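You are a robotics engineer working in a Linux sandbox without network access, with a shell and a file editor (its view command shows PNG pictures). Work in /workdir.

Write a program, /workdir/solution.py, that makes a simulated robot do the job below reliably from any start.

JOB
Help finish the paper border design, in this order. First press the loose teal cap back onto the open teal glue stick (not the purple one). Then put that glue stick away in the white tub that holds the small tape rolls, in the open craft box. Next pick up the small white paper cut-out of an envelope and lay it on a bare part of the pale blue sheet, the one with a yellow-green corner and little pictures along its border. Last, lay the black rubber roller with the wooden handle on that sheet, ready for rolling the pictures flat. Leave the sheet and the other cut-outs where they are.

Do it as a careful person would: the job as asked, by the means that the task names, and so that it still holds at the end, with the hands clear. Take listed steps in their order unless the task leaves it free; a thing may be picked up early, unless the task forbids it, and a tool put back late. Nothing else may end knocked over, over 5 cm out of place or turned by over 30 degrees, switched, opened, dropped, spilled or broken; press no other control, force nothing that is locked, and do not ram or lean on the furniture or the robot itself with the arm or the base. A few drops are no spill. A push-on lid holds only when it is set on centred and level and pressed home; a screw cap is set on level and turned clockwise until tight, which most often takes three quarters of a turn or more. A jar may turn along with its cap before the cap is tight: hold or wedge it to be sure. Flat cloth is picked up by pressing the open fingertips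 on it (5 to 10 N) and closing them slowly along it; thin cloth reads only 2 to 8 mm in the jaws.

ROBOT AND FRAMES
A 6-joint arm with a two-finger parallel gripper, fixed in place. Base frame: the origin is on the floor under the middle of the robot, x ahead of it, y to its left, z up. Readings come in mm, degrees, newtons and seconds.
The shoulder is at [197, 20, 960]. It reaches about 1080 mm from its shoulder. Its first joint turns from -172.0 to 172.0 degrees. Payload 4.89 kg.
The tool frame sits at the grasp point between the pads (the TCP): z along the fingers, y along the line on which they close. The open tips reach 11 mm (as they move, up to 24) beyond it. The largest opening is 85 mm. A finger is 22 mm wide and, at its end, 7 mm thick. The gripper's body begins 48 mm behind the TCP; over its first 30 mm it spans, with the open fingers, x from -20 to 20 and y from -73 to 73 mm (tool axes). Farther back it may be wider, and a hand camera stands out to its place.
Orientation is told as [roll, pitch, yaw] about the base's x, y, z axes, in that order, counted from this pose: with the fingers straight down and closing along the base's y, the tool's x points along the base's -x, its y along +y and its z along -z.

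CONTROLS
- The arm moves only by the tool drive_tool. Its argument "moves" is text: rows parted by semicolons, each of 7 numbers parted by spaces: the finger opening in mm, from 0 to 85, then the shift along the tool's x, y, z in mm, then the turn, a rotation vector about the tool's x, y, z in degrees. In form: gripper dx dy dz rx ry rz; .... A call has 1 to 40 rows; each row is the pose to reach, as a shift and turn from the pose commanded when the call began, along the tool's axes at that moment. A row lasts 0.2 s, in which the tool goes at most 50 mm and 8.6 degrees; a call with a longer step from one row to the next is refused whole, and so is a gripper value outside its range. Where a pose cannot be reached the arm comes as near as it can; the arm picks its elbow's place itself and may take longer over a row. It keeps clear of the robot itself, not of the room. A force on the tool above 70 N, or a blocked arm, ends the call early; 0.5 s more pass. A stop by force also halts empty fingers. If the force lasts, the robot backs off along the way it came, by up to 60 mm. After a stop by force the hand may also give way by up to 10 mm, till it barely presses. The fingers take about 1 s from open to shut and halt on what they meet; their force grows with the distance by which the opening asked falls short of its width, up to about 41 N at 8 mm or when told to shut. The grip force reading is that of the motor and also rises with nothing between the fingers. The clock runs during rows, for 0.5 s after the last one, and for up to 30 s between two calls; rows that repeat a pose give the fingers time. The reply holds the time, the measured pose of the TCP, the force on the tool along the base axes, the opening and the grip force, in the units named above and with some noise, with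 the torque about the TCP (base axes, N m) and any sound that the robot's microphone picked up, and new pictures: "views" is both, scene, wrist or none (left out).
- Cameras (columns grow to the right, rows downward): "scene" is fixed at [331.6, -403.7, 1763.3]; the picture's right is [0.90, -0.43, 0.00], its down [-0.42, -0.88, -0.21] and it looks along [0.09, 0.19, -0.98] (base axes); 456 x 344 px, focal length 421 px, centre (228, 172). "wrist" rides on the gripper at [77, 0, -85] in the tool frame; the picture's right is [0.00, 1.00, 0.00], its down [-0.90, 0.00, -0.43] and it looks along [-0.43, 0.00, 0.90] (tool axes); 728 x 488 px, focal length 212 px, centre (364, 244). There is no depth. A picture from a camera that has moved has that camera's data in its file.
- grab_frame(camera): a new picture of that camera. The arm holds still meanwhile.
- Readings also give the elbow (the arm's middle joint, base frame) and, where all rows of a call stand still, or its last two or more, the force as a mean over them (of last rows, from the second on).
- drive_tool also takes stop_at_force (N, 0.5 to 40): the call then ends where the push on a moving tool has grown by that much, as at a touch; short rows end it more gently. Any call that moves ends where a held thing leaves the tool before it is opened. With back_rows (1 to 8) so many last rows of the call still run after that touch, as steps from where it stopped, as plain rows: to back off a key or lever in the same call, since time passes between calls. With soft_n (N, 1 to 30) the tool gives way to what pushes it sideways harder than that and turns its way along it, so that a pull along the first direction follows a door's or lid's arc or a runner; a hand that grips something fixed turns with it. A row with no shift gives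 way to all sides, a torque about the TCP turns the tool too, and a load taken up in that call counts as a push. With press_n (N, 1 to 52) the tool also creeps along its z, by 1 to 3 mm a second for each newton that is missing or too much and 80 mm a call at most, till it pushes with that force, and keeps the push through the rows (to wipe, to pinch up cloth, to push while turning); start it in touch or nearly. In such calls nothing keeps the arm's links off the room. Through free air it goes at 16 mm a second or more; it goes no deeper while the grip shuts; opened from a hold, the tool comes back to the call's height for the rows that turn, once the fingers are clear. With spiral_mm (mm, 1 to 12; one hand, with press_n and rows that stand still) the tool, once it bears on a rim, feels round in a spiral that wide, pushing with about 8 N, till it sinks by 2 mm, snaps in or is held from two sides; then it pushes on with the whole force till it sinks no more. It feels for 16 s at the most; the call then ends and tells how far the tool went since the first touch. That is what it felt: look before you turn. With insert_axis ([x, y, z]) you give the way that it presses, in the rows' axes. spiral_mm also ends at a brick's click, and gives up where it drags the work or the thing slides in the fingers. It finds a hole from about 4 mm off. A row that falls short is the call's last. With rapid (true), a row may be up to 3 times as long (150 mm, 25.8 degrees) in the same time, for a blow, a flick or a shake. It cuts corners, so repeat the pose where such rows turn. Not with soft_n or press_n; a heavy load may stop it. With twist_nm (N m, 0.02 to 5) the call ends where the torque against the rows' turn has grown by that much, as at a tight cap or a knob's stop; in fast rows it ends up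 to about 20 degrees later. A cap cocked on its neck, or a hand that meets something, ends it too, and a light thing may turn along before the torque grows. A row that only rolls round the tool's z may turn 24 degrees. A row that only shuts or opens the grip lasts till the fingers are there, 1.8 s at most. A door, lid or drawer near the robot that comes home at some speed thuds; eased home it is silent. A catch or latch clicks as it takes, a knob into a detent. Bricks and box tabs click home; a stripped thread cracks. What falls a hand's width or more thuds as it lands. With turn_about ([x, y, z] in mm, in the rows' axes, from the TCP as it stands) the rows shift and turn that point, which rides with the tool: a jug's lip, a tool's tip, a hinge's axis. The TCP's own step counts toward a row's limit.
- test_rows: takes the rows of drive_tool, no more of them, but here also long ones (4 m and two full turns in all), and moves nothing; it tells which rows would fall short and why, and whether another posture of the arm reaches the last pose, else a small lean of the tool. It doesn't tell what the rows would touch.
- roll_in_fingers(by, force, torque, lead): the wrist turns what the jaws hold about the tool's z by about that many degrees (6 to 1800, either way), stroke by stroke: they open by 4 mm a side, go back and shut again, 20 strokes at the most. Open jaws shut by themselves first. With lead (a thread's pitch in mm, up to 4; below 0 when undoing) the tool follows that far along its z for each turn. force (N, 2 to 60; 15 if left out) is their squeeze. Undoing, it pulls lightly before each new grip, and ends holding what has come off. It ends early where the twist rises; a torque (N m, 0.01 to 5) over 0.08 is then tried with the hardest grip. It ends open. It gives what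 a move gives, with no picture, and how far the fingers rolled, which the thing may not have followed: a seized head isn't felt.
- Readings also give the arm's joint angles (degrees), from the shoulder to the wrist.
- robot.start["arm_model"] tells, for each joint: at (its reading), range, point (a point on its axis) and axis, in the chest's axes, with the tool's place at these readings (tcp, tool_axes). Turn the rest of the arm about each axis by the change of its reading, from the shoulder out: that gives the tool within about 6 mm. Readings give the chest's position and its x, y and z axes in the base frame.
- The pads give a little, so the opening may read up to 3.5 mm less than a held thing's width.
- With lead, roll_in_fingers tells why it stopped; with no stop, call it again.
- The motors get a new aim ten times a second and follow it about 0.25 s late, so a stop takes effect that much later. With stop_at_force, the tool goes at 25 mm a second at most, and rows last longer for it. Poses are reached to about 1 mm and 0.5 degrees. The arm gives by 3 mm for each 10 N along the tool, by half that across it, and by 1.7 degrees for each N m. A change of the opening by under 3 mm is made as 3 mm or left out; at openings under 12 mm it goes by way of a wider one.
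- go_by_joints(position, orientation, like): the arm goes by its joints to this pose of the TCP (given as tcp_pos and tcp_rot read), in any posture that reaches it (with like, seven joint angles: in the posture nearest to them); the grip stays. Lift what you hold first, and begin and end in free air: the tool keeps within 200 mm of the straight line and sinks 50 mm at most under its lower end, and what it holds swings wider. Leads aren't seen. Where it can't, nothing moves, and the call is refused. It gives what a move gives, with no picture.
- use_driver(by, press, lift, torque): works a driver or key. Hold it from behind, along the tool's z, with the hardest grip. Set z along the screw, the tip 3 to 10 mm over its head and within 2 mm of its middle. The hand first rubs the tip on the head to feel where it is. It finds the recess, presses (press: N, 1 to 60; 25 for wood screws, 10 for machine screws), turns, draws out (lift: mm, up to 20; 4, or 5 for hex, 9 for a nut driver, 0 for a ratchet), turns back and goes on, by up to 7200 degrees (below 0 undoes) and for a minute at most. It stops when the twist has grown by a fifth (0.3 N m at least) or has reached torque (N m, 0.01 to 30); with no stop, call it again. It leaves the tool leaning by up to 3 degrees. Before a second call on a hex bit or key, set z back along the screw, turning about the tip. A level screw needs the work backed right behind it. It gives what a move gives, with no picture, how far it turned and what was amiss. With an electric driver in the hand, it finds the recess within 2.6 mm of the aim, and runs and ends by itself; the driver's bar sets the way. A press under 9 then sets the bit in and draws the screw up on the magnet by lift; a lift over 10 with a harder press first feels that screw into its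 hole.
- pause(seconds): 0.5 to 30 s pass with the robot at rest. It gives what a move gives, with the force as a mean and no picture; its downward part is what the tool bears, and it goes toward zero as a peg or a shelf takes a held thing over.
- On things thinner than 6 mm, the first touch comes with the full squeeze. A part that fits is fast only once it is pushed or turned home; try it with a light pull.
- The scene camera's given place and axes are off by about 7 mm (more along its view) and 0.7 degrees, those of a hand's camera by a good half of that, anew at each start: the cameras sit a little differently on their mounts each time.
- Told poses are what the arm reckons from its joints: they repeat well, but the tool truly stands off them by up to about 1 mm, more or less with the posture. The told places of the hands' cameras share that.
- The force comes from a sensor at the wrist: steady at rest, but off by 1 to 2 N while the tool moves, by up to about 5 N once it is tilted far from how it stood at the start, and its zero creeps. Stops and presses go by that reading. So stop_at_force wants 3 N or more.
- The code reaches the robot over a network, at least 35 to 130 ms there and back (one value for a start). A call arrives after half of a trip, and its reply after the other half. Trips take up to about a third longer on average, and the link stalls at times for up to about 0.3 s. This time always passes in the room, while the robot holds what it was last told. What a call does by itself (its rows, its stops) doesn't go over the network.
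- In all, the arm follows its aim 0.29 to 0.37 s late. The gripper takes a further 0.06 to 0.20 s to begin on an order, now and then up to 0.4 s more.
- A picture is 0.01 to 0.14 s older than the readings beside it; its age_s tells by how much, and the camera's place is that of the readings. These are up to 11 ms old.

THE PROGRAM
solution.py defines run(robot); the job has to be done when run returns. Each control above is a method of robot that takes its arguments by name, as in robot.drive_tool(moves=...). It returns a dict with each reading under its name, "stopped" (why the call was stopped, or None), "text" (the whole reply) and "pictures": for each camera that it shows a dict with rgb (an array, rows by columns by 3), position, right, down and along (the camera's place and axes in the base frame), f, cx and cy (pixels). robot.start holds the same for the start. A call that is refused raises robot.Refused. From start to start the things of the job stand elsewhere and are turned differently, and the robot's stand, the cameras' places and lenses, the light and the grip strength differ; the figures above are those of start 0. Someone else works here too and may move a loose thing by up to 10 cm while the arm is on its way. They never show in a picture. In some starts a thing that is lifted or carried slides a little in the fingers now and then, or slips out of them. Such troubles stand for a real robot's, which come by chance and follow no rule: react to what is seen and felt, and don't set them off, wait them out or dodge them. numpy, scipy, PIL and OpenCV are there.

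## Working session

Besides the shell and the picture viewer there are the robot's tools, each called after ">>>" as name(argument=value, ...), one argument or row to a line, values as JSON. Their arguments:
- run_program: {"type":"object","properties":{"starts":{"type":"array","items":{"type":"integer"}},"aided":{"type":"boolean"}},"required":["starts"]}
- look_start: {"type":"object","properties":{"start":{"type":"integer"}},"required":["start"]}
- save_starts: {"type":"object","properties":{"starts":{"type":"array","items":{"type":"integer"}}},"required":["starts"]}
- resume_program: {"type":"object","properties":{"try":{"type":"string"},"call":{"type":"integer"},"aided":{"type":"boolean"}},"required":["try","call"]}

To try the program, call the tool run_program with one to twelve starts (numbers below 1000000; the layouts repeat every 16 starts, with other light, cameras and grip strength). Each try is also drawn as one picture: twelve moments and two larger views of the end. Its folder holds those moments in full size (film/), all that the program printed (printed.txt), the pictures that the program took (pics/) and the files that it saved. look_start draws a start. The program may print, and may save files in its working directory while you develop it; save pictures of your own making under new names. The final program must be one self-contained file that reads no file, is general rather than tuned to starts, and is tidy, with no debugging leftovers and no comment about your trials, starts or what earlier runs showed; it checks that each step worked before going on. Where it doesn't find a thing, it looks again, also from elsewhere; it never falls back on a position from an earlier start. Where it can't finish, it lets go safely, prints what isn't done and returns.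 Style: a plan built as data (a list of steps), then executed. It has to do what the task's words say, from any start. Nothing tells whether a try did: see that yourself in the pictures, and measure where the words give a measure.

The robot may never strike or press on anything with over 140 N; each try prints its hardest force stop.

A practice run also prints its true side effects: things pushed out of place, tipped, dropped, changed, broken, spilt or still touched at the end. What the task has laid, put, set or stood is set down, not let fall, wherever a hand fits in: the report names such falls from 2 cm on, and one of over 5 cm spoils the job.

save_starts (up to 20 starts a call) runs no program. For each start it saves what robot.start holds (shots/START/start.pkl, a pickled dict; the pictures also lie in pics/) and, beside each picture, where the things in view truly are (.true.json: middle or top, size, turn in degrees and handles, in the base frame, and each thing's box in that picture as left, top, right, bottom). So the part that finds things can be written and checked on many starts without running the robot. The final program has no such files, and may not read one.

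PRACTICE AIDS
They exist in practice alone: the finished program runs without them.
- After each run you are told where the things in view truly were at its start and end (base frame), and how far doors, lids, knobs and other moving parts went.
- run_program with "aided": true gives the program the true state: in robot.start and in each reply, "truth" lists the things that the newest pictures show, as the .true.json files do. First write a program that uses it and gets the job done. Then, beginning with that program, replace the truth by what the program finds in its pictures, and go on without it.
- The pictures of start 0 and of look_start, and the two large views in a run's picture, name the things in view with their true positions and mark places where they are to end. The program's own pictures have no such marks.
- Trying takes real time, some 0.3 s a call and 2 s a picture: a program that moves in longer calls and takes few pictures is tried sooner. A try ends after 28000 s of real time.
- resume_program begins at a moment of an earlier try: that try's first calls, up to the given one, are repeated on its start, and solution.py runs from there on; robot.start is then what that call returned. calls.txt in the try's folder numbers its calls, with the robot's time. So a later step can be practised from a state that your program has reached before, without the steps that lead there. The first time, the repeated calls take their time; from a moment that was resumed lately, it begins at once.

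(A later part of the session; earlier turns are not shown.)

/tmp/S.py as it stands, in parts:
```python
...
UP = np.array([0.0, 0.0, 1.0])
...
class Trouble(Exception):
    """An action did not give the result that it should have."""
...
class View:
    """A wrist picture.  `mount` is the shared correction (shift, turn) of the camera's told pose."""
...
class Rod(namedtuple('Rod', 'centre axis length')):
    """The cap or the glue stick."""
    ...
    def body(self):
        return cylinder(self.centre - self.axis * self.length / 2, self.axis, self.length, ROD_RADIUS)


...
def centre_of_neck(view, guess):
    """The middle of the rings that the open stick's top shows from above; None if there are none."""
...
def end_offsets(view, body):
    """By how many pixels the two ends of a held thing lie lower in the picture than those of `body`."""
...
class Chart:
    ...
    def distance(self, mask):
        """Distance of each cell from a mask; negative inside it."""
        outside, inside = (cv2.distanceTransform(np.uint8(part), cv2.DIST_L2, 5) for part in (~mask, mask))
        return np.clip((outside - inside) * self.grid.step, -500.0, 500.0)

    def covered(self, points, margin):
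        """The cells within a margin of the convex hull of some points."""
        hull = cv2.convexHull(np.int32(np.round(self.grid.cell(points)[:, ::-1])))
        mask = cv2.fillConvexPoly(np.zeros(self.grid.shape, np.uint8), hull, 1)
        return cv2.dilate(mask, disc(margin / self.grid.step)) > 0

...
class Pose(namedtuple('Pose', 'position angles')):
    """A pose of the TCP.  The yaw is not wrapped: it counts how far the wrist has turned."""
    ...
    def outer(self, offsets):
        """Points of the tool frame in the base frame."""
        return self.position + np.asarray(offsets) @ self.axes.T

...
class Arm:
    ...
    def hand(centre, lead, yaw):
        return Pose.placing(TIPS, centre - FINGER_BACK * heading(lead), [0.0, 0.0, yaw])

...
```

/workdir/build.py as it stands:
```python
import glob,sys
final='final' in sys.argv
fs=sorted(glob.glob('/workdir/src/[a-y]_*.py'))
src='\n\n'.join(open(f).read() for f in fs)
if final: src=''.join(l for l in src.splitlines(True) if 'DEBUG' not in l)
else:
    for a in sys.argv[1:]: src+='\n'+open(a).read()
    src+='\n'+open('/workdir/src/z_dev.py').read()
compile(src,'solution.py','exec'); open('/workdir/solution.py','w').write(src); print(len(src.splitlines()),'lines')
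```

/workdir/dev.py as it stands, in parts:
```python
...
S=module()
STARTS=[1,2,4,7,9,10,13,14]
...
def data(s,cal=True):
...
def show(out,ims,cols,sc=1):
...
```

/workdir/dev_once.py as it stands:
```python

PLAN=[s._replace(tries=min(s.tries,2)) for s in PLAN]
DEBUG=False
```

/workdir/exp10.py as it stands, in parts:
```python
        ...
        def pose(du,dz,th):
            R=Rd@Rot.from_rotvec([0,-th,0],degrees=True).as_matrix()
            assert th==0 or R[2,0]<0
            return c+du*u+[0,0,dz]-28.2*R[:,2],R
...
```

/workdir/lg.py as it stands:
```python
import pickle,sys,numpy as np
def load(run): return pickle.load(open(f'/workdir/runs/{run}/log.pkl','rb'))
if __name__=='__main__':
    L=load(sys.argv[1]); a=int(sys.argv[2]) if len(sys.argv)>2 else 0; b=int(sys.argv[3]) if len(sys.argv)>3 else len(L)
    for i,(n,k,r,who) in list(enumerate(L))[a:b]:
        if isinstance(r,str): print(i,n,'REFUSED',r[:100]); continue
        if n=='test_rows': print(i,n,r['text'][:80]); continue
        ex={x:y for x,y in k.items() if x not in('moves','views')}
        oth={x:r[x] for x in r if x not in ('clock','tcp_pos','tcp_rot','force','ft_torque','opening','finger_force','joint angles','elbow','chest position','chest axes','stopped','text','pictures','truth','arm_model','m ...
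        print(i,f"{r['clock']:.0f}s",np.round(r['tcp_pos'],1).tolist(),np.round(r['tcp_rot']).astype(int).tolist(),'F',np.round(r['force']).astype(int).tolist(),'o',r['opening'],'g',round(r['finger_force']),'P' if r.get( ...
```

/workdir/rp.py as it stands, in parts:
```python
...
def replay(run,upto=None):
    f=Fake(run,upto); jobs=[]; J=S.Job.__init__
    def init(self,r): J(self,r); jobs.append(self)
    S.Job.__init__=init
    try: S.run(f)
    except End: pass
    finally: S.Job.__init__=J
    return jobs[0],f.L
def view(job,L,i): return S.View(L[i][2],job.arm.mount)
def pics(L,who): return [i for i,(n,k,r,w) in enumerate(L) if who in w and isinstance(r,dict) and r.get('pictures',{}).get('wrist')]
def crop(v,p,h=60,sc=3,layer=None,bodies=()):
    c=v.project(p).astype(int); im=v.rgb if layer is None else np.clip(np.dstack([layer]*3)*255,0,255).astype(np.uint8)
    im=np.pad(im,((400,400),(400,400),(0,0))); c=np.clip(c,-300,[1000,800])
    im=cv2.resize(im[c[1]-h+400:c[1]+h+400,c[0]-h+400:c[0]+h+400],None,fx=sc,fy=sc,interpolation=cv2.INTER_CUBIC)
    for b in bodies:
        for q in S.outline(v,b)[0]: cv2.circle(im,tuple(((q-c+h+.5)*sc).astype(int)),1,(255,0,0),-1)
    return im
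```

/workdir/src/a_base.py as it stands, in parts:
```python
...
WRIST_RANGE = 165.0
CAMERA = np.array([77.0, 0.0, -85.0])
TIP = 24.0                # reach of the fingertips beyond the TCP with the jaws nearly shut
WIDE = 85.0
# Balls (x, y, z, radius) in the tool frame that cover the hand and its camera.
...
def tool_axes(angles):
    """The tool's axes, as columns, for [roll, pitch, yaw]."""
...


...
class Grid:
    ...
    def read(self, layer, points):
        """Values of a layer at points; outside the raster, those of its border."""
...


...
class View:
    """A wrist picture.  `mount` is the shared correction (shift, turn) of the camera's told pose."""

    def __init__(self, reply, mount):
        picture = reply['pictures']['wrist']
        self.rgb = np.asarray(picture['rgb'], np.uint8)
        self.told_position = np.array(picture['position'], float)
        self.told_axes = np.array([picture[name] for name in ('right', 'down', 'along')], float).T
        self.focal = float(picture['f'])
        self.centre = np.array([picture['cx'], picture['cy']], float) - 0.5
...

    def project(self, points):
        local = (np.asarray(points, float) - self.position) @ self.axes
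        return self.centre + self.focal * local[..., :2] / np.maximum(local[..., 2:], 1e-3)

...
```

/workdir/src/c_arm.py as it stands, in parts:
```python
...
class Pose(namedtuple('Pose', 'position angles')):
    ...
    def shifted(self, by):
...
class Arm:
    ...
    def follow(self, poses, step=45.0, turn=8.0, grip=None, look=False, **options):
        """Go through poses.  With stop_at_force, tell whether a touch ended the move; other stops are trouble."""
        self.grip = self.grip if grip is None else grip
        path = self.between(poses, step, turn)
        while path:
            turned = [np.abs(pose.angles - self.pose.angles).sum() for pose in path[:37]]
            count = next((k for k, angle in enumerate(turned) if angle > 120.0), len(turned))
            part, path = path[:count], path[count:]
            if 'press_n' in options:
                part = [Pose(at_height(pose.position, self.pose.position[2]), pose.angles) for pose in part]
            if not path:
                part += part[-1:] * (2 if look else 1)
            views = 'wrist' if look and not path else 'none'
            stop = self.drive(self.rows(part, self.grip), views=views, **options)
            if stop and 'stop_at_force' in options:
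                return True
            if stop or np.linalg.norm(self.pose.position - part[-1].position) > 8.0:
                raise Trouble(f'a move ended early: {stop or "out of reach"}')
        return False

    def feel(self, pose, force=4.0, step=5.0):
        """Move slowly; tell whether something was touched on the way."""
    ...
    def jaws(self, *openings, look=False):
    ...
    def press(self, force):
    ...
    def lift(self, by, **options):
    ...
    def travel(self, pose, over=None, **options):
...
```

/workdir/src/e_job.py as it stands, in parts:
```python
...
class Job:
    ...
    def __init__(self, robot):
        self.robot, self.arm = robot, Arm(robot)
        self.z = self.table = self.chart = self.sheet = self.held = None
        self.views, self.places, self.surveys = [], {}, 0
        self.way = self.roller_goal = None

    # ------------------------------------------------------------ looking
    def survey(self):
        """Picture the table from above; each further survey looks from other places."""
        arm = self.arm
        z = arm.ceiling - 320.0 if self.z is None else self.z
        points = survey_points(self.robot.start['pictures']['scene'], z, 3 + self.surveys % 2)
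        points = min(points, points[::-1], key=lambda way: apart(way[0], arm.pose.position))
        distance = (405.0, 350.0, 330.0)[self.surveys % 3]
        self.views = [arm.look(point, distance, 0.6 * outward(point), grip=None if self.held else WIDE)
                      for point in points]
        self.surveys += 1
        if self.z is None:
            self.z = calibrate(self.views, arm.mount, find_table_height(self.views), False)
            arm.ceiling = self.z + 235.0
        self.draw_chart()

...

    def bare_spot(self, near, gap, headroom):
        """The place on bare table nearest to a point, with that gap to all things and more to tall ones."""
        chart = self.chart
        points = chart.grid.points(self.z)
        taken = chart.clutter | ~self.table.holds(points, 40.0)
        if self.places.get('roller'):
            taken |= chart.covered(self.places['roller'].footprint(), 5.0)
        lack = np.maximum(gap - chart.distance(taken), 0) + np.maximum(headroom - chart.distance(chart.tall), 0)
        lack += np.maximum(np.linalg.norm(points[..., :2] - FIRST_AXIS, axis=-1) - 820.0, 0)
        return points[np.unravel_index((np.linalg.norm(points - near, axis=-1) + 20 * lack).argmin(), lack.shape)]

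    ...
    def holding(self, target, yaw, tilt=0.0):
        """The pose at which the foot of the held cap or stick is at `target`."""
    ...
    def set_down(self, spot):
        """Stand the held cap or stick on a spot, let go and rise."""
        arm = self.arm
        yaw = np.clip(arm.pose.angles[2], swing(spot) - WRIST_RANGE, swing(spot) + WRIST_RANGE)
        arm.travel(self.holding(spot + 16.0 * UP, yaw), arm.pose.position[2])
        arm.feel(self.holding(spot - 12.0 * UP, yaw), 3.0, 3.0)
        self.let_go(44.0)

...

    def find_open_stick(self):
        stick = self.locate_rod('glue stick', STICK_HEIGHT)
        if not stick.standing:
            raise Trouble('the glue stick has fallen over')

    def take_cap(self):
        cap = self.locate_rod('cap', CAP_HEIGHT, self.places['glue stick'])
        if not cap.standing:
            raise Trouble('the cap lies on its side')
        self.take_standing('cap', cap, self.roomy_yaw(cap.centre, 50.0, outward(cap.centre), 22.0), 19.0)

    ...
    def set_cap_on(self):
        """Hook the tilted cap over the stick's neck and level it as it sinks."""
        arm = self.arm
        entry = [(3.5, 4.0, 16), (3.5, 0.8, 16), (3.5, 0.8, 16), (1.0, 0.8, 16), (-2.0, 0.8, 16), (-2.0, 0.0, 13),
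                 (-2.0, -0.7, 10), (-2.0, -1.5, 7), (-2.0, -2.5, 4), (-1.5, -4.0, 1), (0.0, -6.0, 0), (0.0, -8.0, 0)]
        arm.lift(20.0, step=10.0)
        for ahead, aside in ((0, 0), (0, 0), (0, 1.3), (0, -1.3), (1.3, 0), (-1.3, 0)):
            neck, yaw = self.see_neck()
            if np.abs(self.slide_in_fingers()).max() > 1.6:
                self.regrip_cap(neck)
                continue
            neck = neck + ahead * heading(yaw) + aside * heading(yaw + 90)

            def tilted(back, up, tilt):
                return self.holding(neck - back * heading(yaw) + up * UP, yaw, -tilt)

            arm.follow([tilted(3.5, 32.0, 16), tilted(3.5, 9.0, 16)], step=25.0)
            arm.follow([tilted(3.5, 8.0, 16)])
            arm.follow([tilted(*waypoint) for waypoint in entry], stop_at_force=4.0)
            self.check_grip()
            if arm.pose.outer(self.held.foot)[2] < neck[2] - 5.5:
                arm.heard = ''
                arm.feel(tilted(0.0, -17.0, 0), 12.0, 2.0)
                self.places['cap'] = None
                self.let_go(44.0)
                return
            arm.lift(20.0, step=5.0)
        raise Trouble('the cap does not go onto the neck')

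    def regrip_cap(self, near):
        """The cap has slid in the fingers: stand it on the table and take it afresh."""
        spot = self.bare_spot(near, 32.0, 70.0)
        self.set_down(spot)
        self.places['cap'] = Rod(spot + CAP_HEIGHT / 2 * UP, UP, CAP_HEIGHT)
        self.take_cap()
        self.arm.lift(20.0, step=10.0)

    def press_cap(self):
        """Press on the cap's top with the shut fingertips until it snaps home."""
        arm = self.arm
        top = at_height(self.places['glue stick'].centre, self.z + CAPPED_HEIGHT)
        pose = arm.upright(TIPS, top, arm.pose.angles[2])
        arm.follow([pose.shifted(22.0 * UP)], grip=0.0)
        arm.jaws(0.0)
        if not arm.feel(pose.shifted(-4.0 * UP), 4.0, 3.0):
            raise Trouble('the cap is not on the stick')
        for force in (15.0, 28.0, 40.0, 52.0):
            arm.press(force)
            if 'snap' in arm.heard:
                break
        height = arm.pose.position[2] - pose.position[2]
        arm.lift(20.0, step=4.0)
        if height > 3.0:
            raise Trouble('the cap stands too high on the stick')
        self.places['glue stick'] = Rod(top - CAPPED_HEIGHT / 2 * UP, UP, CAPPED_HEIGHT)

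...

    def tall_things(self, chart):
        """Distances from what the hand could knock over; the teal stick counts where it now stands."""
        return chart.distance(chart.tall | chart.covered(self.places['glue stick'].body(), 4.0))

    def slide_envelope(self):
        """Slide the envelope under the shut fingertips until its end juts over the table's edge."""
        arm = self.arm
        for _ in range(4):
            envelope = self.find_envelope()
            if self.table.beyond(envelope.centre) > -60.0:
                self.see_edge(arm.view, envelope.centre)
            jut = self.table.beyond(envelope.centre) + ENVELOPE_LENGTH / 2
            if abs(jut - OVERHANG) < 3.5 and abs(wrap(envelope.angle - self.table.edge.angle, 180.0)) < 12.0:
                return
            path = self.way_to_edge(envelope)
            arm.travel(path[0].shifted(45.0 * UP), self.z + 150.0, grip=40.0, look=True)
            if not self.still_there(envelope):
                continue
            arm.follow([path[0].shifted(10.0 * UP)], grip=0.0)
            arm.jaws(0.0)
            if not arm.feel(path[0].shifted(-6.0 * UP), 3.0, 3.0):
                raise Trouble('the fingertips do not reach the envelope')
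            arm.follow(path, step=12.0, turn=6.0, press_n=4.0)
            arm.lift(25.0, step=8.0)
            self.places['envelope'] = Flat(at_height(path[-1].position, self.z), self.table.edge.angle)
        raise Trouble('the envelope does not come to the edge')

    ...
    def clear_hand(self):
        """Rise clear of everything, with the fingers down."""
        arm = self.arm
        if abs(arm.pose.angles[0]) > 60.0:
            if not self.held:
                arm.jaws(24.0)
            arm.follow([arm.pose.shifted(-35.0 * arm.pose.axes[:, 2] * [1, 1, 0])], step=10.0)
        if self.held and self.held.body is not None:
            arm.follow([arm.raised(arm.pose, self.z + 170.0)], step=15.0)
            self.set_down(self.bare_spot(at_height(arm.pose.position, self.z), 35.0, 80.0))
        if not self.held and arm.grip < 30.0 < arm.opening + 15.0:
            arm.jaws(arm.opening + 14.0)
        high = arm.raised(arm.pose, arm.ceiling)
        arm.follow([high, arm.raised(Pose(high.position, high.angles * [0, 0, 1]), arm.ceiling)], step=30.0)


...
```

```bash
cd /workdir && python3 lg.py 015_start0 14 | cut -c1-230; python3 lg.py 015_start2 18 | cut -c1-230
```

```text
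14 59s [645.5, -345.2, 984.1] [0, 0, -47] F [0, 0, 0] o 85.2 g 0     look<look_about<close_look<locate<locate
15 61s [646.6, -336.7, 924.5] [0, 0, -54] F [0, 0, 0] o 85.2 g 0 P    look<look_about<close_look<locate<locate
16 64s [417.7, -498.2, 926.2] [0, 0, -55] F [1, 1, 0] o 85.2 g 0 P    look<look_about<close_look<locate<locate
17 70s [887.2, -397.7, 869.0] [0, -5, -21] F [0, 0, 0] o 85.2 g 0 P    look<look_about<close_look<locate<locate
18 72s [942.4, -249.1, 871.2] [0, -5, -21] F [0, 0, 0] o 85.2 g 0 P    look<look_about<close_look<locate<locate
19 75s [852.4, -300.0, 815.7] [0, 0, -20] F [1, 1, 0] o 50.0 g 0 P    take_standing<take_cap
20 77s [852.0, -300.0, 782.4] [0, 0, -21] F [1, 0, 0] o 50.0 g 0   {'stop_at_force': 4.0}  feel<take_standing<take_cap
21 79s [852.0, -300.0, 782.8] [0, 0, -21] F [1, 0, 1] o 25.6 g 40 P    jaws<take_standing<take_cap
22 81s [851.8, -300.2, 802.2] [0, 0, -21] F [0, 0, 0] o 25.6 g 41     lift<set_cap_on
23 84s [552.1, -309.2, 895.3] [0, 0, 34] F [0, 0, 0] o 25.6 g 41 P    look<see_neck<set_cap_on
24 86s [528.5, -331.0, 798.9] [0, 0, 34] F [0, 1, 0] o 25.6 g 41     set_down<regrip_cap<set_cap_on
25 88s [529.3, -331.1, 782.9] [0, 0, 34] F [0, 0, 0] o 25.6 g 40  stopped in row 8: the force on the tool changed by {'stop_at_force': 3.0}  feel<set_down<regrip_cap<set_cap_on
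26 90s [529.3, -330.9, 782.8] [0, 0, 34] F [0, 0, 0] o 44.4 g 0     jaws<let_go<set_down<regrip_cap<set_cap_
27 91s [528.8, -331.0, 827.8] [0, 0, 34] F [0, 1, 0] o 44.4 g 0     lift<let_go<set_down<regrip_cap<set_cap_
28 95s [636.1, -310.6, 865.2] [0, 0, -35] F [0, 0, 0] o 85.2 g 0 P    look<look_about<close_look<locate<locate
29 97s [544.0, -440.2, 864.2] [0, 0, -35] F [0, 0, 0] o 85.2 g 0 P    look<look_about<close_look<locate<locate
30 100s [530.4, -332.5, 815.3] [0, 0, -36] F [0, 0, 0] o 50.4 g 0 P    take_standing<take_cap<regrip_cap<set_ca
31 102s [529.5, -332.0, 782.8] [0, 0, -35] F [0, 0, 0] o 50.4 g 0   {'stop_at_force': 4.0}  feel<take_standing<take_cap<regrip_cap<s
32 104s [529.5, -331.9, 782.9] [0, 0, -35] F [0, 0, 0] o 26.0 g 41 P    jaws<take_standing<take_cap<regrip_cap<s
33 106s [529.3, -331.9, 802.7] [0, 0, -35] F [0, 0, 0] o 26.0 g 41     lift<regrip_cap<set_cap_on
34 109s [494.2, -431.2, 896.7] [0, 0, -85] F [1, 0, 0] o 26.0 g 40 P    look<see_neck<set_cap_on
35 111s [528.5, -331.6, 807.5] [-1, -1, -85] F [1, 3, 22] o 26.0 g 41     set_down<regrip_cap<set_cap_on
36 114s [525.4, -333.5, 911.0] [0, 0, -85] F [0, -1, -1] o 26.0 g 40     clear_hand<_run_code
37 116s [646.3, -336.8, 924.5] [0, 0, -55] F [0, 0, -1] o 26.0 g 41 P    look<look_about<close_look<locate<locate
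38 119s [417.3, -499.0, 922.9] [0, 0, -55] F [0, 1, 0] o 26.0 g 41 P    look<look_about<close_look<locate<locate
39 122s [546.8, -442.7, 864.6] [0, 0, -35] F [0, 0, -1] o 26.0 g 41 P    look<look_about<close_look<locate<locate
40 124s [640.0, -311.5, 864.9] [0, 0, -35] F [0, 0, -1] o 10.4 g 0 P stopped in row 7: the held thing left the tool; th   look<look_about<close_look<locate<locate
41 126s [639.4, -311.6, 919.6] [0, 0, -35] F [0, 0, -1] o 10.4 g 0     clear_hand<_run_code
42 128s [649.4, -314.1, 799.0] [0, 0, -35] F [0, 0, 0] o 10.4 g 0     set_down<clear_hand
43 130s [649.5, -313.8, 774.1] [0, 0, -35] F [0, 0, 0] o 10.4 g 0  stopped in row 11: the force on the tool changed b {'stop_at_force': 3.0}  feel<set_down<clear_hand
44 132s [649.5, -313.8, 774.1] [0, 0, -35] F [0, 0, -1] o 44.4 g 0     jaws<let_go<set_down<clear_hand
45 134s [649.3, -313.8, 818.7] [0, 0, -35] F [0, 0, -1] o 44.4 g 0     lift<let_go<set_down<clear_hand
46 136s [650.5, -314.0, 984.9] [0, 0, -35] F [0, 0, -1] o 44.4 g 0     clear_hand<_run_code
18 69s [967.6, -349.5, 883.9] [1, -19, -25] F [0, -1, 0] o 84.7 g 0 P    look<look_about<close_look<locate<locate
19 72s [898.7, -401.6, 815.8] [0, -6, -26] F [0, 0, 0] o 49.9 g 0 P    take_standing<take_cap
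20 74s [898.8, -401.5, 783.8] [0, -5, -26] F [-1, 0, 1] o 49.9 g 0   {'stop_at_force': 4.0}  feel<take_standing<take_cap
21 76s [898.9, -401.5, 783.9] [0, -5, -26] F [0, 0, 1] o 26.1 g 23 P    jaws<take_standing<take_cap
22 78s [899.0, -401.2, 803.5] [0, -5, -26] F [0, 0, 0] o 26.1 g 23     lift<set_cap_on
23 81s [606.4, -492.6, 896.8] [0, 0, -26] F [0, 0, 0] o 26.1 g 23 P    look<see_neck<set_cap_on
24 83s [523.6, -450.4, 871.3] [0, -21, -25] F [0, -1, 1] o 26.1 g 22     set_cap_on<_run_code
25 84s [523.7, -450.0, 870.1] [0, -21, -25] F [0, -1, 0] o 26.1 g 22     set_cap_on<_run_code
26 88s [534.7, -456.1, 855.6] [0, -6, -26] F [0, 0, 0] o 26.1 g 23   {'stop_at_force': 4.0}  set_cap_on<_run_code
27 90s [534.9, -456.4, 852.7] [0, -5, -25] F [0, 0, 2] o 26.1 g 23  stopped in row 6: the force on the tool changed by {'stop_at_force': 12.0}  feel<set_cap_on
28 92s [534.8, -456.2, 852.0] [0, -5, -25] F [0, 0, 0] o 43.5 g 0     jaws<let_go<set_cap_on
29 93s [534.7, -456.8, 897.2] [0, -5, -25] F [0, 0, 0] o 43.5 g 0     lift<let_go<set_cap_on
30 95s [536.5, -457.4, 892.9] [0, 0, -25] F [0, 0, 0] o 0.0 g 19     press_cap<_run_code
31 96s [536.5, -457.4, 892.9] [0, 0, -25] F [0, 0, 0] o 0.0 g 18     jaws<press_cap<_run_code
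32 98s [536.8, -457.7, 872.1] [0, 0, -25] F [0, 0, 1] o 0.0 g 13  stopped in row 9: the force on the tool changed by {'stop_at_force': 4.0}  feel<press_cap
33 100s [537.3, -458.5, 871.6] [0, 0, -25] F [-1, 1, 15] o 0.0 g 13   {'press_n': 15.0}  press<press_cap<_run_code
34 102s [537.2, -459.4, 870.3] [0, 0, -25] F [-2, 3, 27] o 0.0 g 13   {'press_n': 28.0} {'heard': 'snap'} press<press_cap<_run_code
35 104s [536.3, -457.9, 877.1] [0, 0, -25] F [0, 1, 0] o 0.0 g 18     lift<press_cap
36 106s [536.3, -457.7, 985.5] [0, 0, -25] F [0, 0, 0] o 0.0 g 19     clear_hand<_run_code
37 109s [494.8, -611.8, 924.7] [0, 0, -44] F [0, 0, 0] o 84.7 g 0 P    look<look_about<close_look<locate<locate
38 112s [688.9, -410.4, 925.2] [0, 0, -44] F [-1, 0, 0] o 84.7 g 0 P    look<look_about<close_look<locate<locate
39 116s [689.9, -410.5, 925.3] [0, 0, -44] F [-1, 0, 0] o 84.7 g 0 P    look<look_about<close_look<locate<locate
40 119s [495.3, -612.1, 926.9] [0, 0, -44] F [0, 0, 0] o 84.7 g 0 P    look<look_about<close_look<locate<locate
41 121s [495.5, -612.5, 985.5] [0, 0, -44] F [-1, 0, 0] o 85.3 g 0     clear_hand<_run_code
```

```bash
cd /workdir && cat > t1.py <<'E'
from rp import *
ims=[]
for run,I in (('015_start0',(19,21,23,32,34,37,39,40)),('015_start2',(19,21,23,37))):
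    L=lg.load(run)
    for i in I:
        im=L[i][2]['pictures']['wrist']['rgb']; ims.append(cv2.resize(im[215:345,300:430],None,fx=3,fy=3,interpolation=cv2.INTER_CUBIC))
show('v/a.png',ims,4)
print(L[40][2]['text'])
E
python3 t1.py
```

```text
clock: 118.6
tcp_pos: [495.3, -612.1, 926.9]
tcp_rot: [-0.4, -0.1, -43.8]
force: [-0.2, 0.4, -0.4]
mean force: [-0.49, 0.08, -0.37]
ft_torque: [-0.06, -0.04, 0.01]
opening: 84.7
finger_force: 0.0
joint angles: [-64.8, 38.8, 0.0, 69.5, 108.5, 90.3, -20.9]
elbow: [180.0, -237.9, 1290.9]
joints allow a turn about the tool's z of: [190.0, -150.0]
chest position: [0.1, 0.0, 960.1]
chest axes: [[1.0, 0.0, 0.0], [0.0, 1.0, 0.0], [0.0, 0.0, 1.0]]
```

View /workdir/v/a.png

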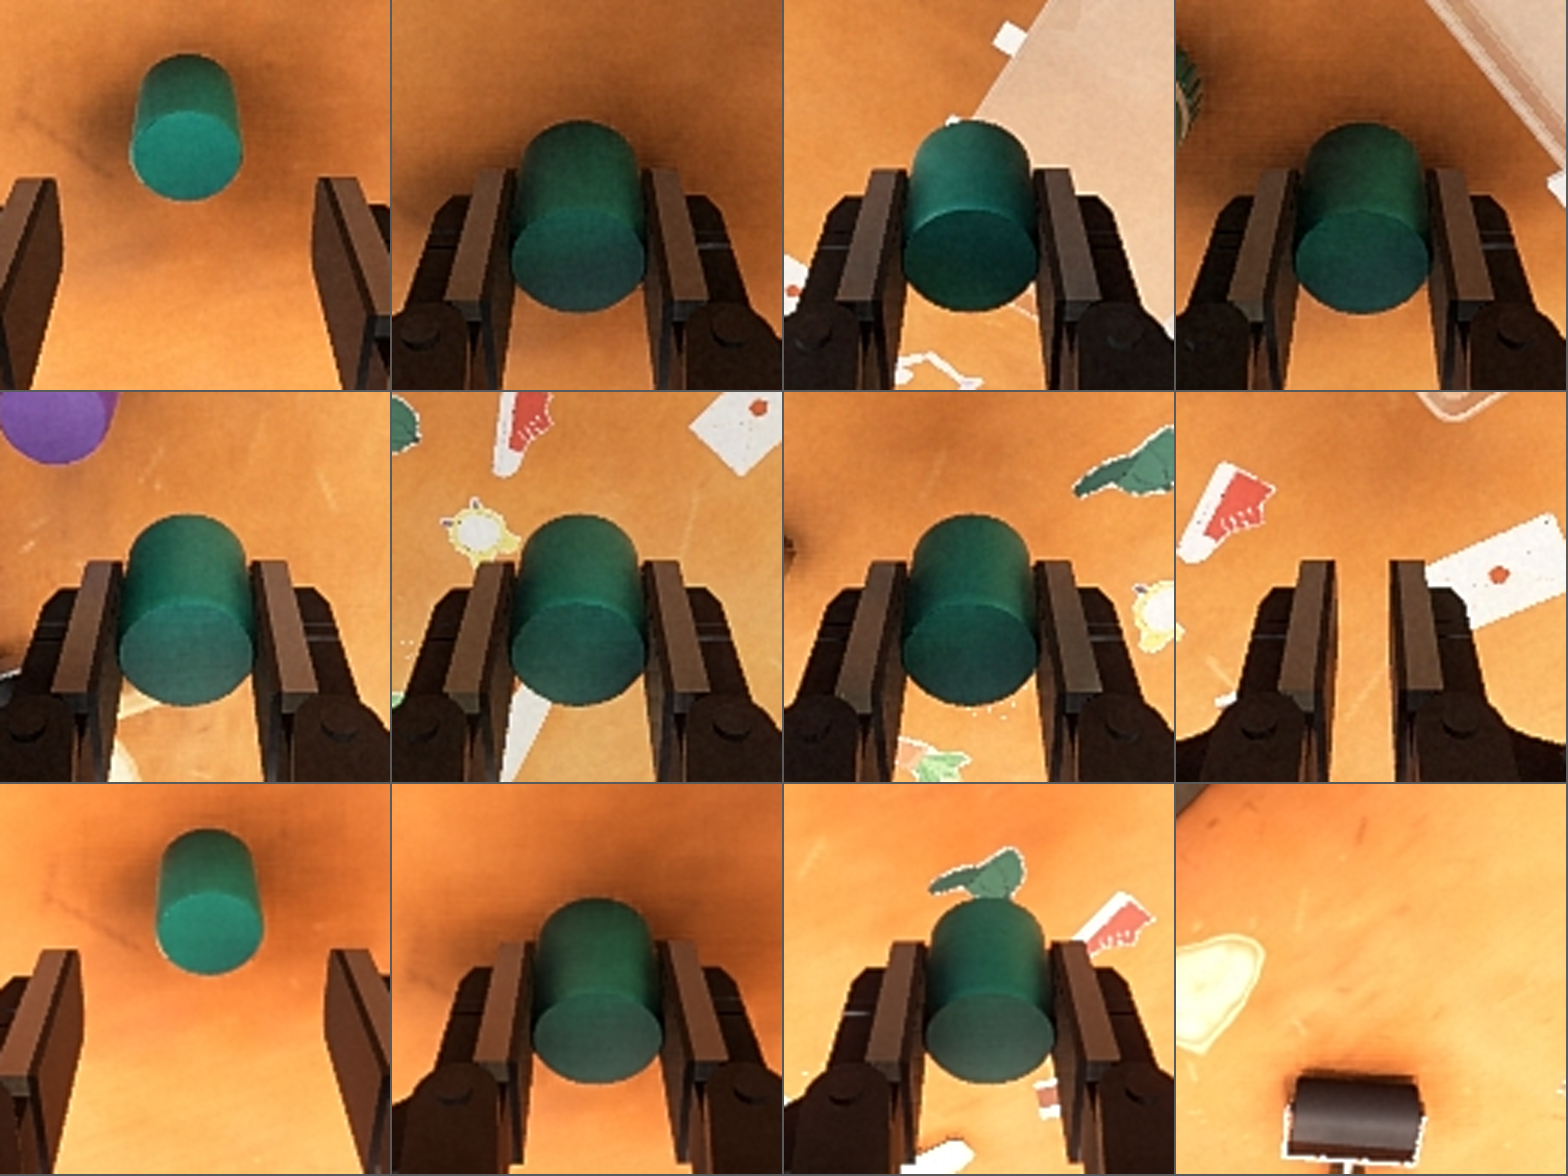

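```bash
cd /workdir && cat > t1.py <<'E'
from rp import *
import matplotlib
E
cat > t1.py <<'E'
from rp import *
ims=[]
for run,g,I in (('015_start0',22,(21,23,34,37,39)),('015_start2',22,(21,23))):
    job,L=replay(run,g); print(job.held.foot,job.held.offsets)
    for i in I:
        v=view(job,L,i); body=S.Pose(v.tcp,np.array(L[i][2]['tcp_rot'])).outer(job.held.body)
        print(i,S.end_offsets(v,body)); ims.append(crop(v,body.mean(0),45,4,bodies=[body]))
show('v/a.png',ims,4)
E
python3 t1.py
```

```text
Done: look over the table.
[ 0.95574857  0.7065821  33.3       ] [ 1.25 -0.75]
21 [ 1.25 -0.75]
23 [ 1.75 -2.5 ]
34 [-0.25 -3.  ]
37 [ 1.25 -1.  ]
39 [ 1.75 -0.25]
Done: look over the table.
[ 0.96097181 -1.09122029 33.6591344 ] [ 0.75 -0.5 ]
21 [ 0.75 -0.5 ]
23 [1.25 0.25]
```

View /workdir/v/a.png

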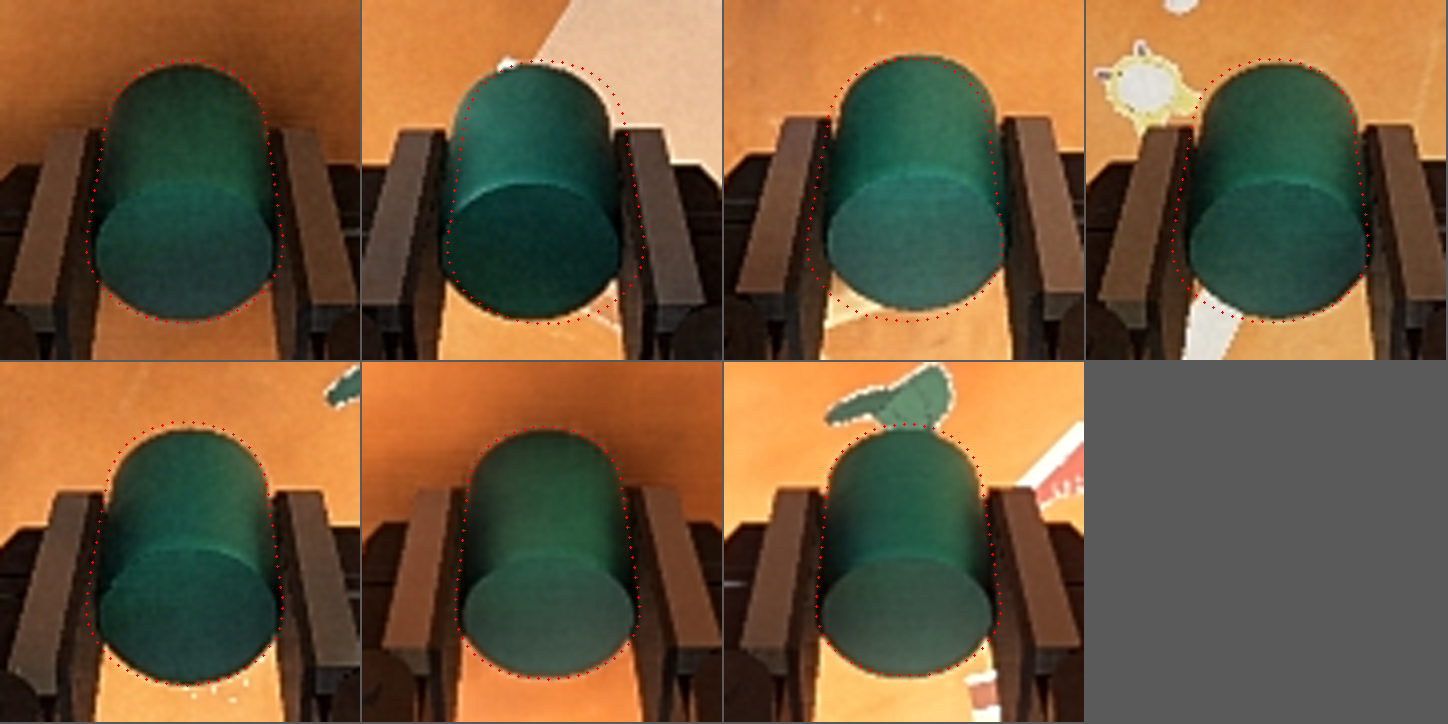

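```bash
cd /workdir && cat > t1.py <<'E'
from rp import *
from scipy.spatial.transform import Rotation as R
for run in ('015_start0','015_start2'):
    L=lg.load(run); R0=None
    for i in pics(L,''):
        r=L[i][2]; v=S.View(r,np.zeros(6)); M=v.tool.T@v.told_axes
        if R0 is None: R0=M
        print(i,r['tcp_rot'],(v.tool.T@(v.told_position-v.tcp)).round(2),R.from_matrix(M@R0.T).as_rotvec(degrees=True).round(2),r['pictures']['wrist'].get('age_s'))
print({k:v for k,v in r['pictures']['wrist'].items() if k!='rgb'})
E
python3 t1.py
```

```text
0 [0.0, 0.0, 0.0] [ 75.1   0.1 -83.1] [0. 0. 0.] 0.048
1 [0.0, 0.1, -29.1] [ 75.03   0.89 -83.07] [0.02 0.09 0.07] 0.019
2 [-0.9, -2.8, -29.1] [ 75.07   0.7  -83.39] [-0.    0.    0.03] 0.037
3 [-0.6, -4.0, -12.7] [ 74.98   0.64 -83.24] [-0.01  0.08  0.1 ] 0.022
4 [-0.1, -0.1, -12.3] [ 74.64   0.64 -83.43] [0.04 0.03 0.05] 0.04
5 [0.0, 0.0, 4.2] [ 7.46e+01 -4.00e-02 -8.32e+01] [0.05 0.05 0.1 ] 0.024
6 [0.5, -4.0, 4.0] [ 74.96  -0.46 -83.24] [0.03 0.09 0.03] 0.032
8 [-0.1, 0.0, -158.3] [ 79.26   0.83 -83.2 ] [-0.05  0.17  0.09] 0.038
9 [0.1, 0.0, -43.6] [ 75.3    1.49 -83.3 ] [-0.    0.02  0.04] 0.022
10 [-0.1, 0.0, 71.7] [ 76.34  -1.8  -83.3 ] [0.12 0.14 0.01] 0.039
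15 [0.5, 0.0, -54.4] [ 75.64   1.75 -83.09] [-0.02  0.03  0.07] 0.035
16 [-0.2, -0.3, -54.8] [ 75.72   1.91 -83.3 ] [-0.03  0.09  0.1 ] 0.02
17 [-0.5, -4.7, -20.9] [ 75.04   0.76 -83.14] [-0.04  0.02  0.02] 0.039
18 [0.5, -4.8, -20.6] [ 74.94   0.49 -83.16] [-0.    0.03  0.01] 0.047
19 [0.0, -0.5, -20.4] [ 74.7    0.54 -83.16] [-0.02  0.07  0.08] 0.039
21 [0.0, 0.0, -20.9] [ 75.17   0.63 -83.3 ] [-0.07  0.09  0.08] 0.022
23 [-0.3, 0.1, 33.9] [ 75.31  -1.13 -83.06] [0.03 0.02 0.1 ] 0.049
28 [0.2, -0.3, -35.1] [ 74.91   1.24 -83.29] [ 0.    0.03 -0.  ] 0.025
29 [0.0, 0.2, -35.4] [ 74.91   1.07 -83.14] [-0.03  0.01  0.1 ] 0.043
30 [0.0, 0.2, -35.5] [ 75.08   1.19 -83.34] [-0.04  0.01  0.02] 0.021
32 [0.1, -0.1, -35.0] [ 75.06   1.2  -83.33] [-0.01  0.01  0.1 ] 0.048
34 [-0.2, -0.1, -84.8] [ 76.66   2.08 -82.94] [-0.09  0.1   0.05] 0.028
37 [-0.3, 0.1, -54.8] [ 75.42   1.63 -82.98] [-0.08  0.1   0.05] 0.027
38 [0.3, 0.0, -54.7] [ 75.82   1.68 -83.09] [-0.04  0.01  0.11] 0.035
39 [-0.2, 0.0, -35.3] [ 75.07   1.21 -83.  ] [-0.03  0.03  0.09] 0.036
40 [-0.1, 0.1, -35.4] [ 75.38   1.11 -82.97] [-0.06  0.07  0.01] 0.035
0 [-0.2, -0.1, 0.0] [ 75.86  -1.69 -83.13] [ 0. -0.  0.] 0.1
1 [0.0, -0.2, -31.7] [ 75.28  -0.95 -83.56] [-0.01  0.02 -0.05] 0.098
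2 [-0.4, -0.6, -31.6] [ 74.96  -0.62 -83.19] [0.03 0.   0.02] 0.101
3 [-0.3, -1.0, -17.2] [ 75.34  -1.28 -83.52] [ 0.09 -0.02  0.04] 0.116
4 [0.2, -0.1, -16.8] [ 75.07  -1.42 -82.94] [-0.01  0.   -0.04] 0.119
5 [0.2, 0.1, -1.6] [ 76.03  -1.43 -83.17] [ 0.06 -0.04 -0.07] 0.11
6 [-0.1, -0.9, -2.0] [ 75.4   -1.62 -83.19] [ 0.07 -0.02  0.05] 0.113
8 [0.1, -0.2, -143.6] [ 76.91   2.27 -83.57] [ 0.05 -0.02  0.04] 0.092
9 [-0.1, -0.1, -28.5] [ 75.04  -1.03 -83.33] [ 0.   -0.04  0.06] 0.111
10 [0.3, 0.1, 86.3] [ 78.7   -1.34 -83.47] [ 0.06  0.   -0.02] 0.12
15 [-0.2, -0.2, -43.7] [ 74.83  -0.71 -83.46] [ 0.06 -0.01 -0.01] 0.094
16 [0.2, 0.2, -43.7] [ 74.86  -0.42 -83.14] [ 0.06  0.01 -0.01] 0.119
17 [-1.8, -19.0, -25.7] [ 75.82  -1.02 -82.8 ] [-0.   -0.03  0.01] 0.09
18 [1.4, -19.0, -25.4] [ 75.93  -1.66 -82.58] [ 0.03 -0.08 -0.03] 0.103
19 [0.1, -5.7, -25.7] [ 75.32  -1.28 -83.19] [ 0.   -0.01 -0.04] 0.115
21 [-0.2, -5.3, -25.6] [ 75.33  -0.86 -82.91] [-0.   -0.02  0.03] 0.096
23 [0.5, 0.1, -25.6] [ 75.19  -1.18 -83.28] [ 0.06 -0.05 -0.01] 0.099
37 [0.1, 0.0, -43.9] [ 74.98  -0.4  -83.4 ] [ 0.07 -0.07 -0.02] 0.122
38 [0.1, 0.0, -43.9] [ 74.91  -0.75 -83.5 ] [ 0.03 -0.09 -0.  ] 0.103
39 [0.1, 0.0, -43.9] [ 75.12  -0.39 -83.2 ] [ 0.03 -0.08 -0.01] 0.112
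40 [-0.4, -0.1, -43.8] [ 74.61  -0.64 -83.33] [-0.   -0.07  0.02] 0.094
{'position': array([ 441.3, -560.4, 1010.1]), 'right': array([ 0.6924,  0.7215, -0.0066]), 'down': array([ 0.6524, -0.6223,  0.4326]), 'along': array([ 0.308 , -0.3038, -0.9015]), 'f': 212.4, 'cx': 364.0, 'cy': 244.0, 'age_s': 0.094}
```

```bash
cd /workdir
python3 - <<'E'
p='src/a_base.py'; s=open(p).read()
s=s.replace("""CAMERA = np.array([77.0, 0.0, -85.0])
""","""CAMERA = np.array([77.0, 0.0, -85.0])
CAMERA_AXES = Rotation.from_euler('zy', [90.0, -25.5], degrees=True).as_matrix()    # right, down, along
""")
a=s.index('    """A wrist picture.'); b=s.index('    def project(')
s=s[:a]+'''    """A wrist picture.  `mount` is the shared correction (shift, turn) of the camera's pose on the hand."""

    def __init__(self, reply, mount):
        picture = reply['pictures']['wrist']
        self.rgb = np.asarray(picture['rgb'], np.uint8)
        self.focal = float(picture['f'])
        self.centre = np.array([picture['cx'], picture['cy']], float) - 0.5
        self.tcp, self.tool = np.array(reply['tcp_pos'], float), tool_axes(reply['tcp_rot'])
        self.mount = mount

    @property
    def position(self):
        return self.tcp + self.tool @ (CAMERA + self.mount[:3])

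    @property
    def axes(self):
        return self.tool @ CAMERA_AXES @ Rotation.from_rotvec(self.mount[3:], degrees=True).as_matrix()

'''+s[b:]
open(p,'w').write(s)
E
cat > t1.py <<'E'
from rp import *
from scipy.spatial.transform import Rotation as R
print(S.CAMERA_AXES.T.round(3))
for run in ('015_start0','015_start2','014_start1'):
    L=lg.load(run); E=[]
    for i in pics(L,''):
        r=L[i][2]; p=r['pictures']['wrist']; v=S.View(r,np.zeros(6)); E.append(R.from_matrix(v.axes.T@np.array([p[k] for k in('right','down','along')]).T).as_rotvec(degrees=True))
    print(np.mean(E,0).round(2))
for run,p,c in (('015_start0',[485,-355],[850,-300]),('015_start2',[535,-455],[900,-400])):
    job,L=replay(run,23); print(job.z,job.arm.mount.round(2),job.held.foot.round(2))
    print(job.places['cap'].centre[:2]-c, S.centre_of_neck(view(job,L,23),np.array([*p,job.z+80]))[:2]-p)
    if run[-1]=='0': print(S.centre_of_neck(view(job,L,34),np.array([*p,job.z+80]))[:2]-p)
    for i in ((21,23,34,37,39) if run[-1]=='0' else (21,23)):
        v=view(job,L,i); body=S.Pose(v.tcp,np.array(L[i][2]['tcp_rot'])).outer(job.held.body)
        print(i,S.end_offsets(v,body))
M={}
for s in STARTS:
    V,T,o,m=data(s,False); vs=[v for k in V for v in V[k] if k in('survey','yaw','cal')]
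    if s==1: print({k:len(V[k]) for k in V})
E
python3 t1.py; cat t_cal.py
```

```text
[[ 0.     1.     0.   ]
 [-0.903  0.    -0.431]
 [-0.431  0.     0.903]]
[-0.06  0.    0.02]
[ 0.01 -0.01 -0.  ]
[ 0.03 -0.03 -0.05]
Done: look over the table.
749.5 [ 0.24  1.8   4.08 -0.14 -0.23  0.24] [ 2.95  0.18 33.3 ]
[-0.03374506  0.47834309] [0.14000411 0.62167589]
[0.17510085 0.33085826]
21 [ 1.25 -0.75]
23 [ 1.25 -0.75]
34 [ 1.75 -0.25]
37 [ 1.75 -0.25]
39 [ 1.75 -0.25]
Trouble: a move ended early: out of reach.
Trouble: a move ended early: out of reach.
Trouble: a move ended early: out of reach.
Trouble: a move ended early: out of reach.
Not done: look over the table; press the cap onto the teal glue stick; put the glue stick in the tape tub; lay the envelope on the sheet; lay the roller on the sheet.
from dev import *
np.set_printoptions(precision=2,suppress=True)
M={}
for s in STARTS:
    V,T,o,mount=data(s,False); t=time.time()
    z=S.find_table_height(V['survey']); t1=time.time()
    z1=S.calibrate(V['survey']+V['cal'][:3],mount,z,False); t2=time.time(); m1=mount.copy()
    z2=S.calibrate(V['survey']+V['cal'][:3],mount,750.,True); m2=mount.copy()
    mt=S.match_patches(V['survey']+V['cal'][:3],750.)
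    vs=V['survey']+V['cal'][:3]
    g=np.concatenate([np.linalg.norm(vs[i].locate(a,750)-vs[j].locate(b,750),axis=1) for i,j,a,b in mt])
    mount[:]=0; S.calibrate(V['cal'],mount,750.,True); m3=mount.copy()
    mount[:]=0; S.calibrate(V['survey']+V['cal'],mount,750.,True); M[s]=mount.copy()
    v=V['cal'][0]
    print(s,z,round(z1,1),'%.1f %.1f'%(t1-t,t2-t1),m2,len(g),np.median(g).round(2),'\n     cal only',m3,'all',M[s],'touch',T['touch']['tcp_pos'][2],T['touch']['force'][2], 'told',v.tool.T@(v.told_position-v.tcp),'true',v.tool.T@(v.position-v.tcp))
pickle.dump(M,open('v/mounts.pkl','wb'))Traceback (most recent call last):
  File "/workdir/t1.py", line 10, in <module>
    job,L=replay(run,23); print(job.z,job.arm.mount.round(2),job.held.foot.round(2))
                                                             ^^^^^^^^^^^^^
AttributeError: 'NoneType' object has no attribute 'foot'
```

```bash
cd /workdir && grep -l "out of reach" runs/*/printed.txt | head -3; grep -h -m2 "out of reach" runs/0{0,1}*/printed.txt | grep -v Trouble | head -3 | cut -c1-400
python3 - <<'E'
p='src/c_arm.py'; s=open(p).read()
s=s.replace("""            if stop or np.linalg.norm(self.pose.position - part[-1].position) > 8.0:
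                raise Trouble(f'a move ended early: {stop or "out of reach"}')
""","""            if stop or 'out of reach' in self.reply['text']:
                raise Trouble(f'a move ended early: {stop or "out of reach"}')
            if np.linalg.norm(self.reply['force']) > 15.0:
                raise Trouble('the hand presses on something')
""")
s=s.replace("""            if stop and 'stop_at_force' in options:
                return True""","""            if stop and 'force' in stop and 'stop_at_force' in options:
                return True""")
open(p,'w').write(s)
p='src/e_job.py'; s=open(p).read()
s=s.replace("self.way = self.roller_goal = None","self.way = self.roller_goal = None\n        self.cap_is_on = False")
s=s.replace("""        lack = np.maximum(gap - chart.distance(taken), 0) + np.maximum(headroom - chart.distance(chart.tall), 0)
""","""        lack = np.maximum(gap - chart.distance(taken), 0) + np.maximum(headroom - self.tall_things(chart), 0)
""")
a=s.index("    def tall_things("); b=s.index("    def slide_envelope(")
s=s[:a]+s[b:]
s=s.replace("""    def bare_spot(self""",'''    def tall_things(self, chart):
        """Distances from what the hand could knock over; the teal stick counts where it now stands."""
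        stick = self.places.get('glue stick')
        return chart.distance(chart.tall | (chart.covered(stick.body(), 4.0) if stick else False))

    def bare_spot(self''')
s=s.replace("spot = self.bare_spot(near, 32.0, 70.0)","spot = self.bare_spot(near, 32.0, 95.0)")
s=s.replace("35.0, 80.0))","35.0, 95.0))")
s=s.replace("""        arm.travel(self.holding(spot + 16.0 * UP, yaw), arm.pose.position[2])""","""        arm.travel(self.holding(spot + 30.0 * UP, yaw), arm.pose.position[2])""")
s=s.replace("""    def find_open_stick(self):
""","""    def find_open_stick(self):
        if self.cap_is_on:
            return
""")
s=s.replace("""    def take_cap(self):
""","""    def take_cap(self):
        if self.cap_is_on:
            return
""")
s=s.replace("""        arm = self.arm
        entry = [""","""        if self.cap_is_on:
            return
        arm = self.arm
        entry = [""")
s=s.replace("""                self.places['cap'] = None
""","""                self.places['cap'], self.cap_is_on = None, True
""")
a=s.index("        arm.follow([pose.shifted(22.0 * UP)], grip=0.0)"); b=s.index("        self.places['glue stick'] = Rod(top - CAPPED")
s=s[:a]+"""
        def excess():
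            \"\"\"By how much the cap's top stands higher than that of a capped stick.\"\"\"
            if not arm.feel(pose.shifted(-5.0 * UP), 3.0, 2.0):
                self.cap_is_on = False
                raise Trouble('the cap is not on the stick')
            return arm.pose.position[2] - pose.position[2]

        arm.travel(pose.shifted(22.0 * UP), pose.position[2] + 22.0, grip=0.0)
        arm.jaws(0.0)
        excess()
        for force in (15.0, 28.0, 40.0, 52.0):
            if 'snap' not in arm.heard:
                arm.press(force)
        arm.lift(25.0, step=4.0)
        if 'snap' not in arm.heard and excess() > 1.2:
            raise Trouble('the cap has not snapped home')
        arm.lift(20.0)
"""+s[b:]
s=s.replace("""        arm = self.arm
        if abs(arm.pose.angles[0]) > 60.0:""","""        arm = self.arm
        if self.held and arm.opening < 0.6 * self.held.width:
            self.held = None
        if abs(arm.pose.angles[0]) > 60.0:""")
open(p,'w').write(s)
E
python3 build.py dev_once.py
```

```text
runs/007_start0/printed.txt
runs/015_start0/printed.txt
runs/015_start2/printed.txt
 t 87.4 [583.2, 151.4, 964.9] [52.2, 0.0, -154.7] F [1.5, -1.1, -0.1] T [0.0, 0.17, -0.05] op 1.2 40.7  {'out of reach, approached as far as the arm can': 'row 11 (row 11: joint 6 at its end (1 is at the shoulder); short by 16.0 mm and 5.0 degrees)'}
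 t 88.3 [584.4, 151.7, 944.5] [51.8, -0.3, -155.1] F [1.6, -0.9, -0.5] T [-0.06, 0.16, -0.06] op 1.2 40.3  {'out of reach, approached as far as the arm can': 'row 1 (row 1: joint 6 at its end (1 is at the shoulder); short by 20.0 mm and 1.0 degrees)'}
1726 lines
```

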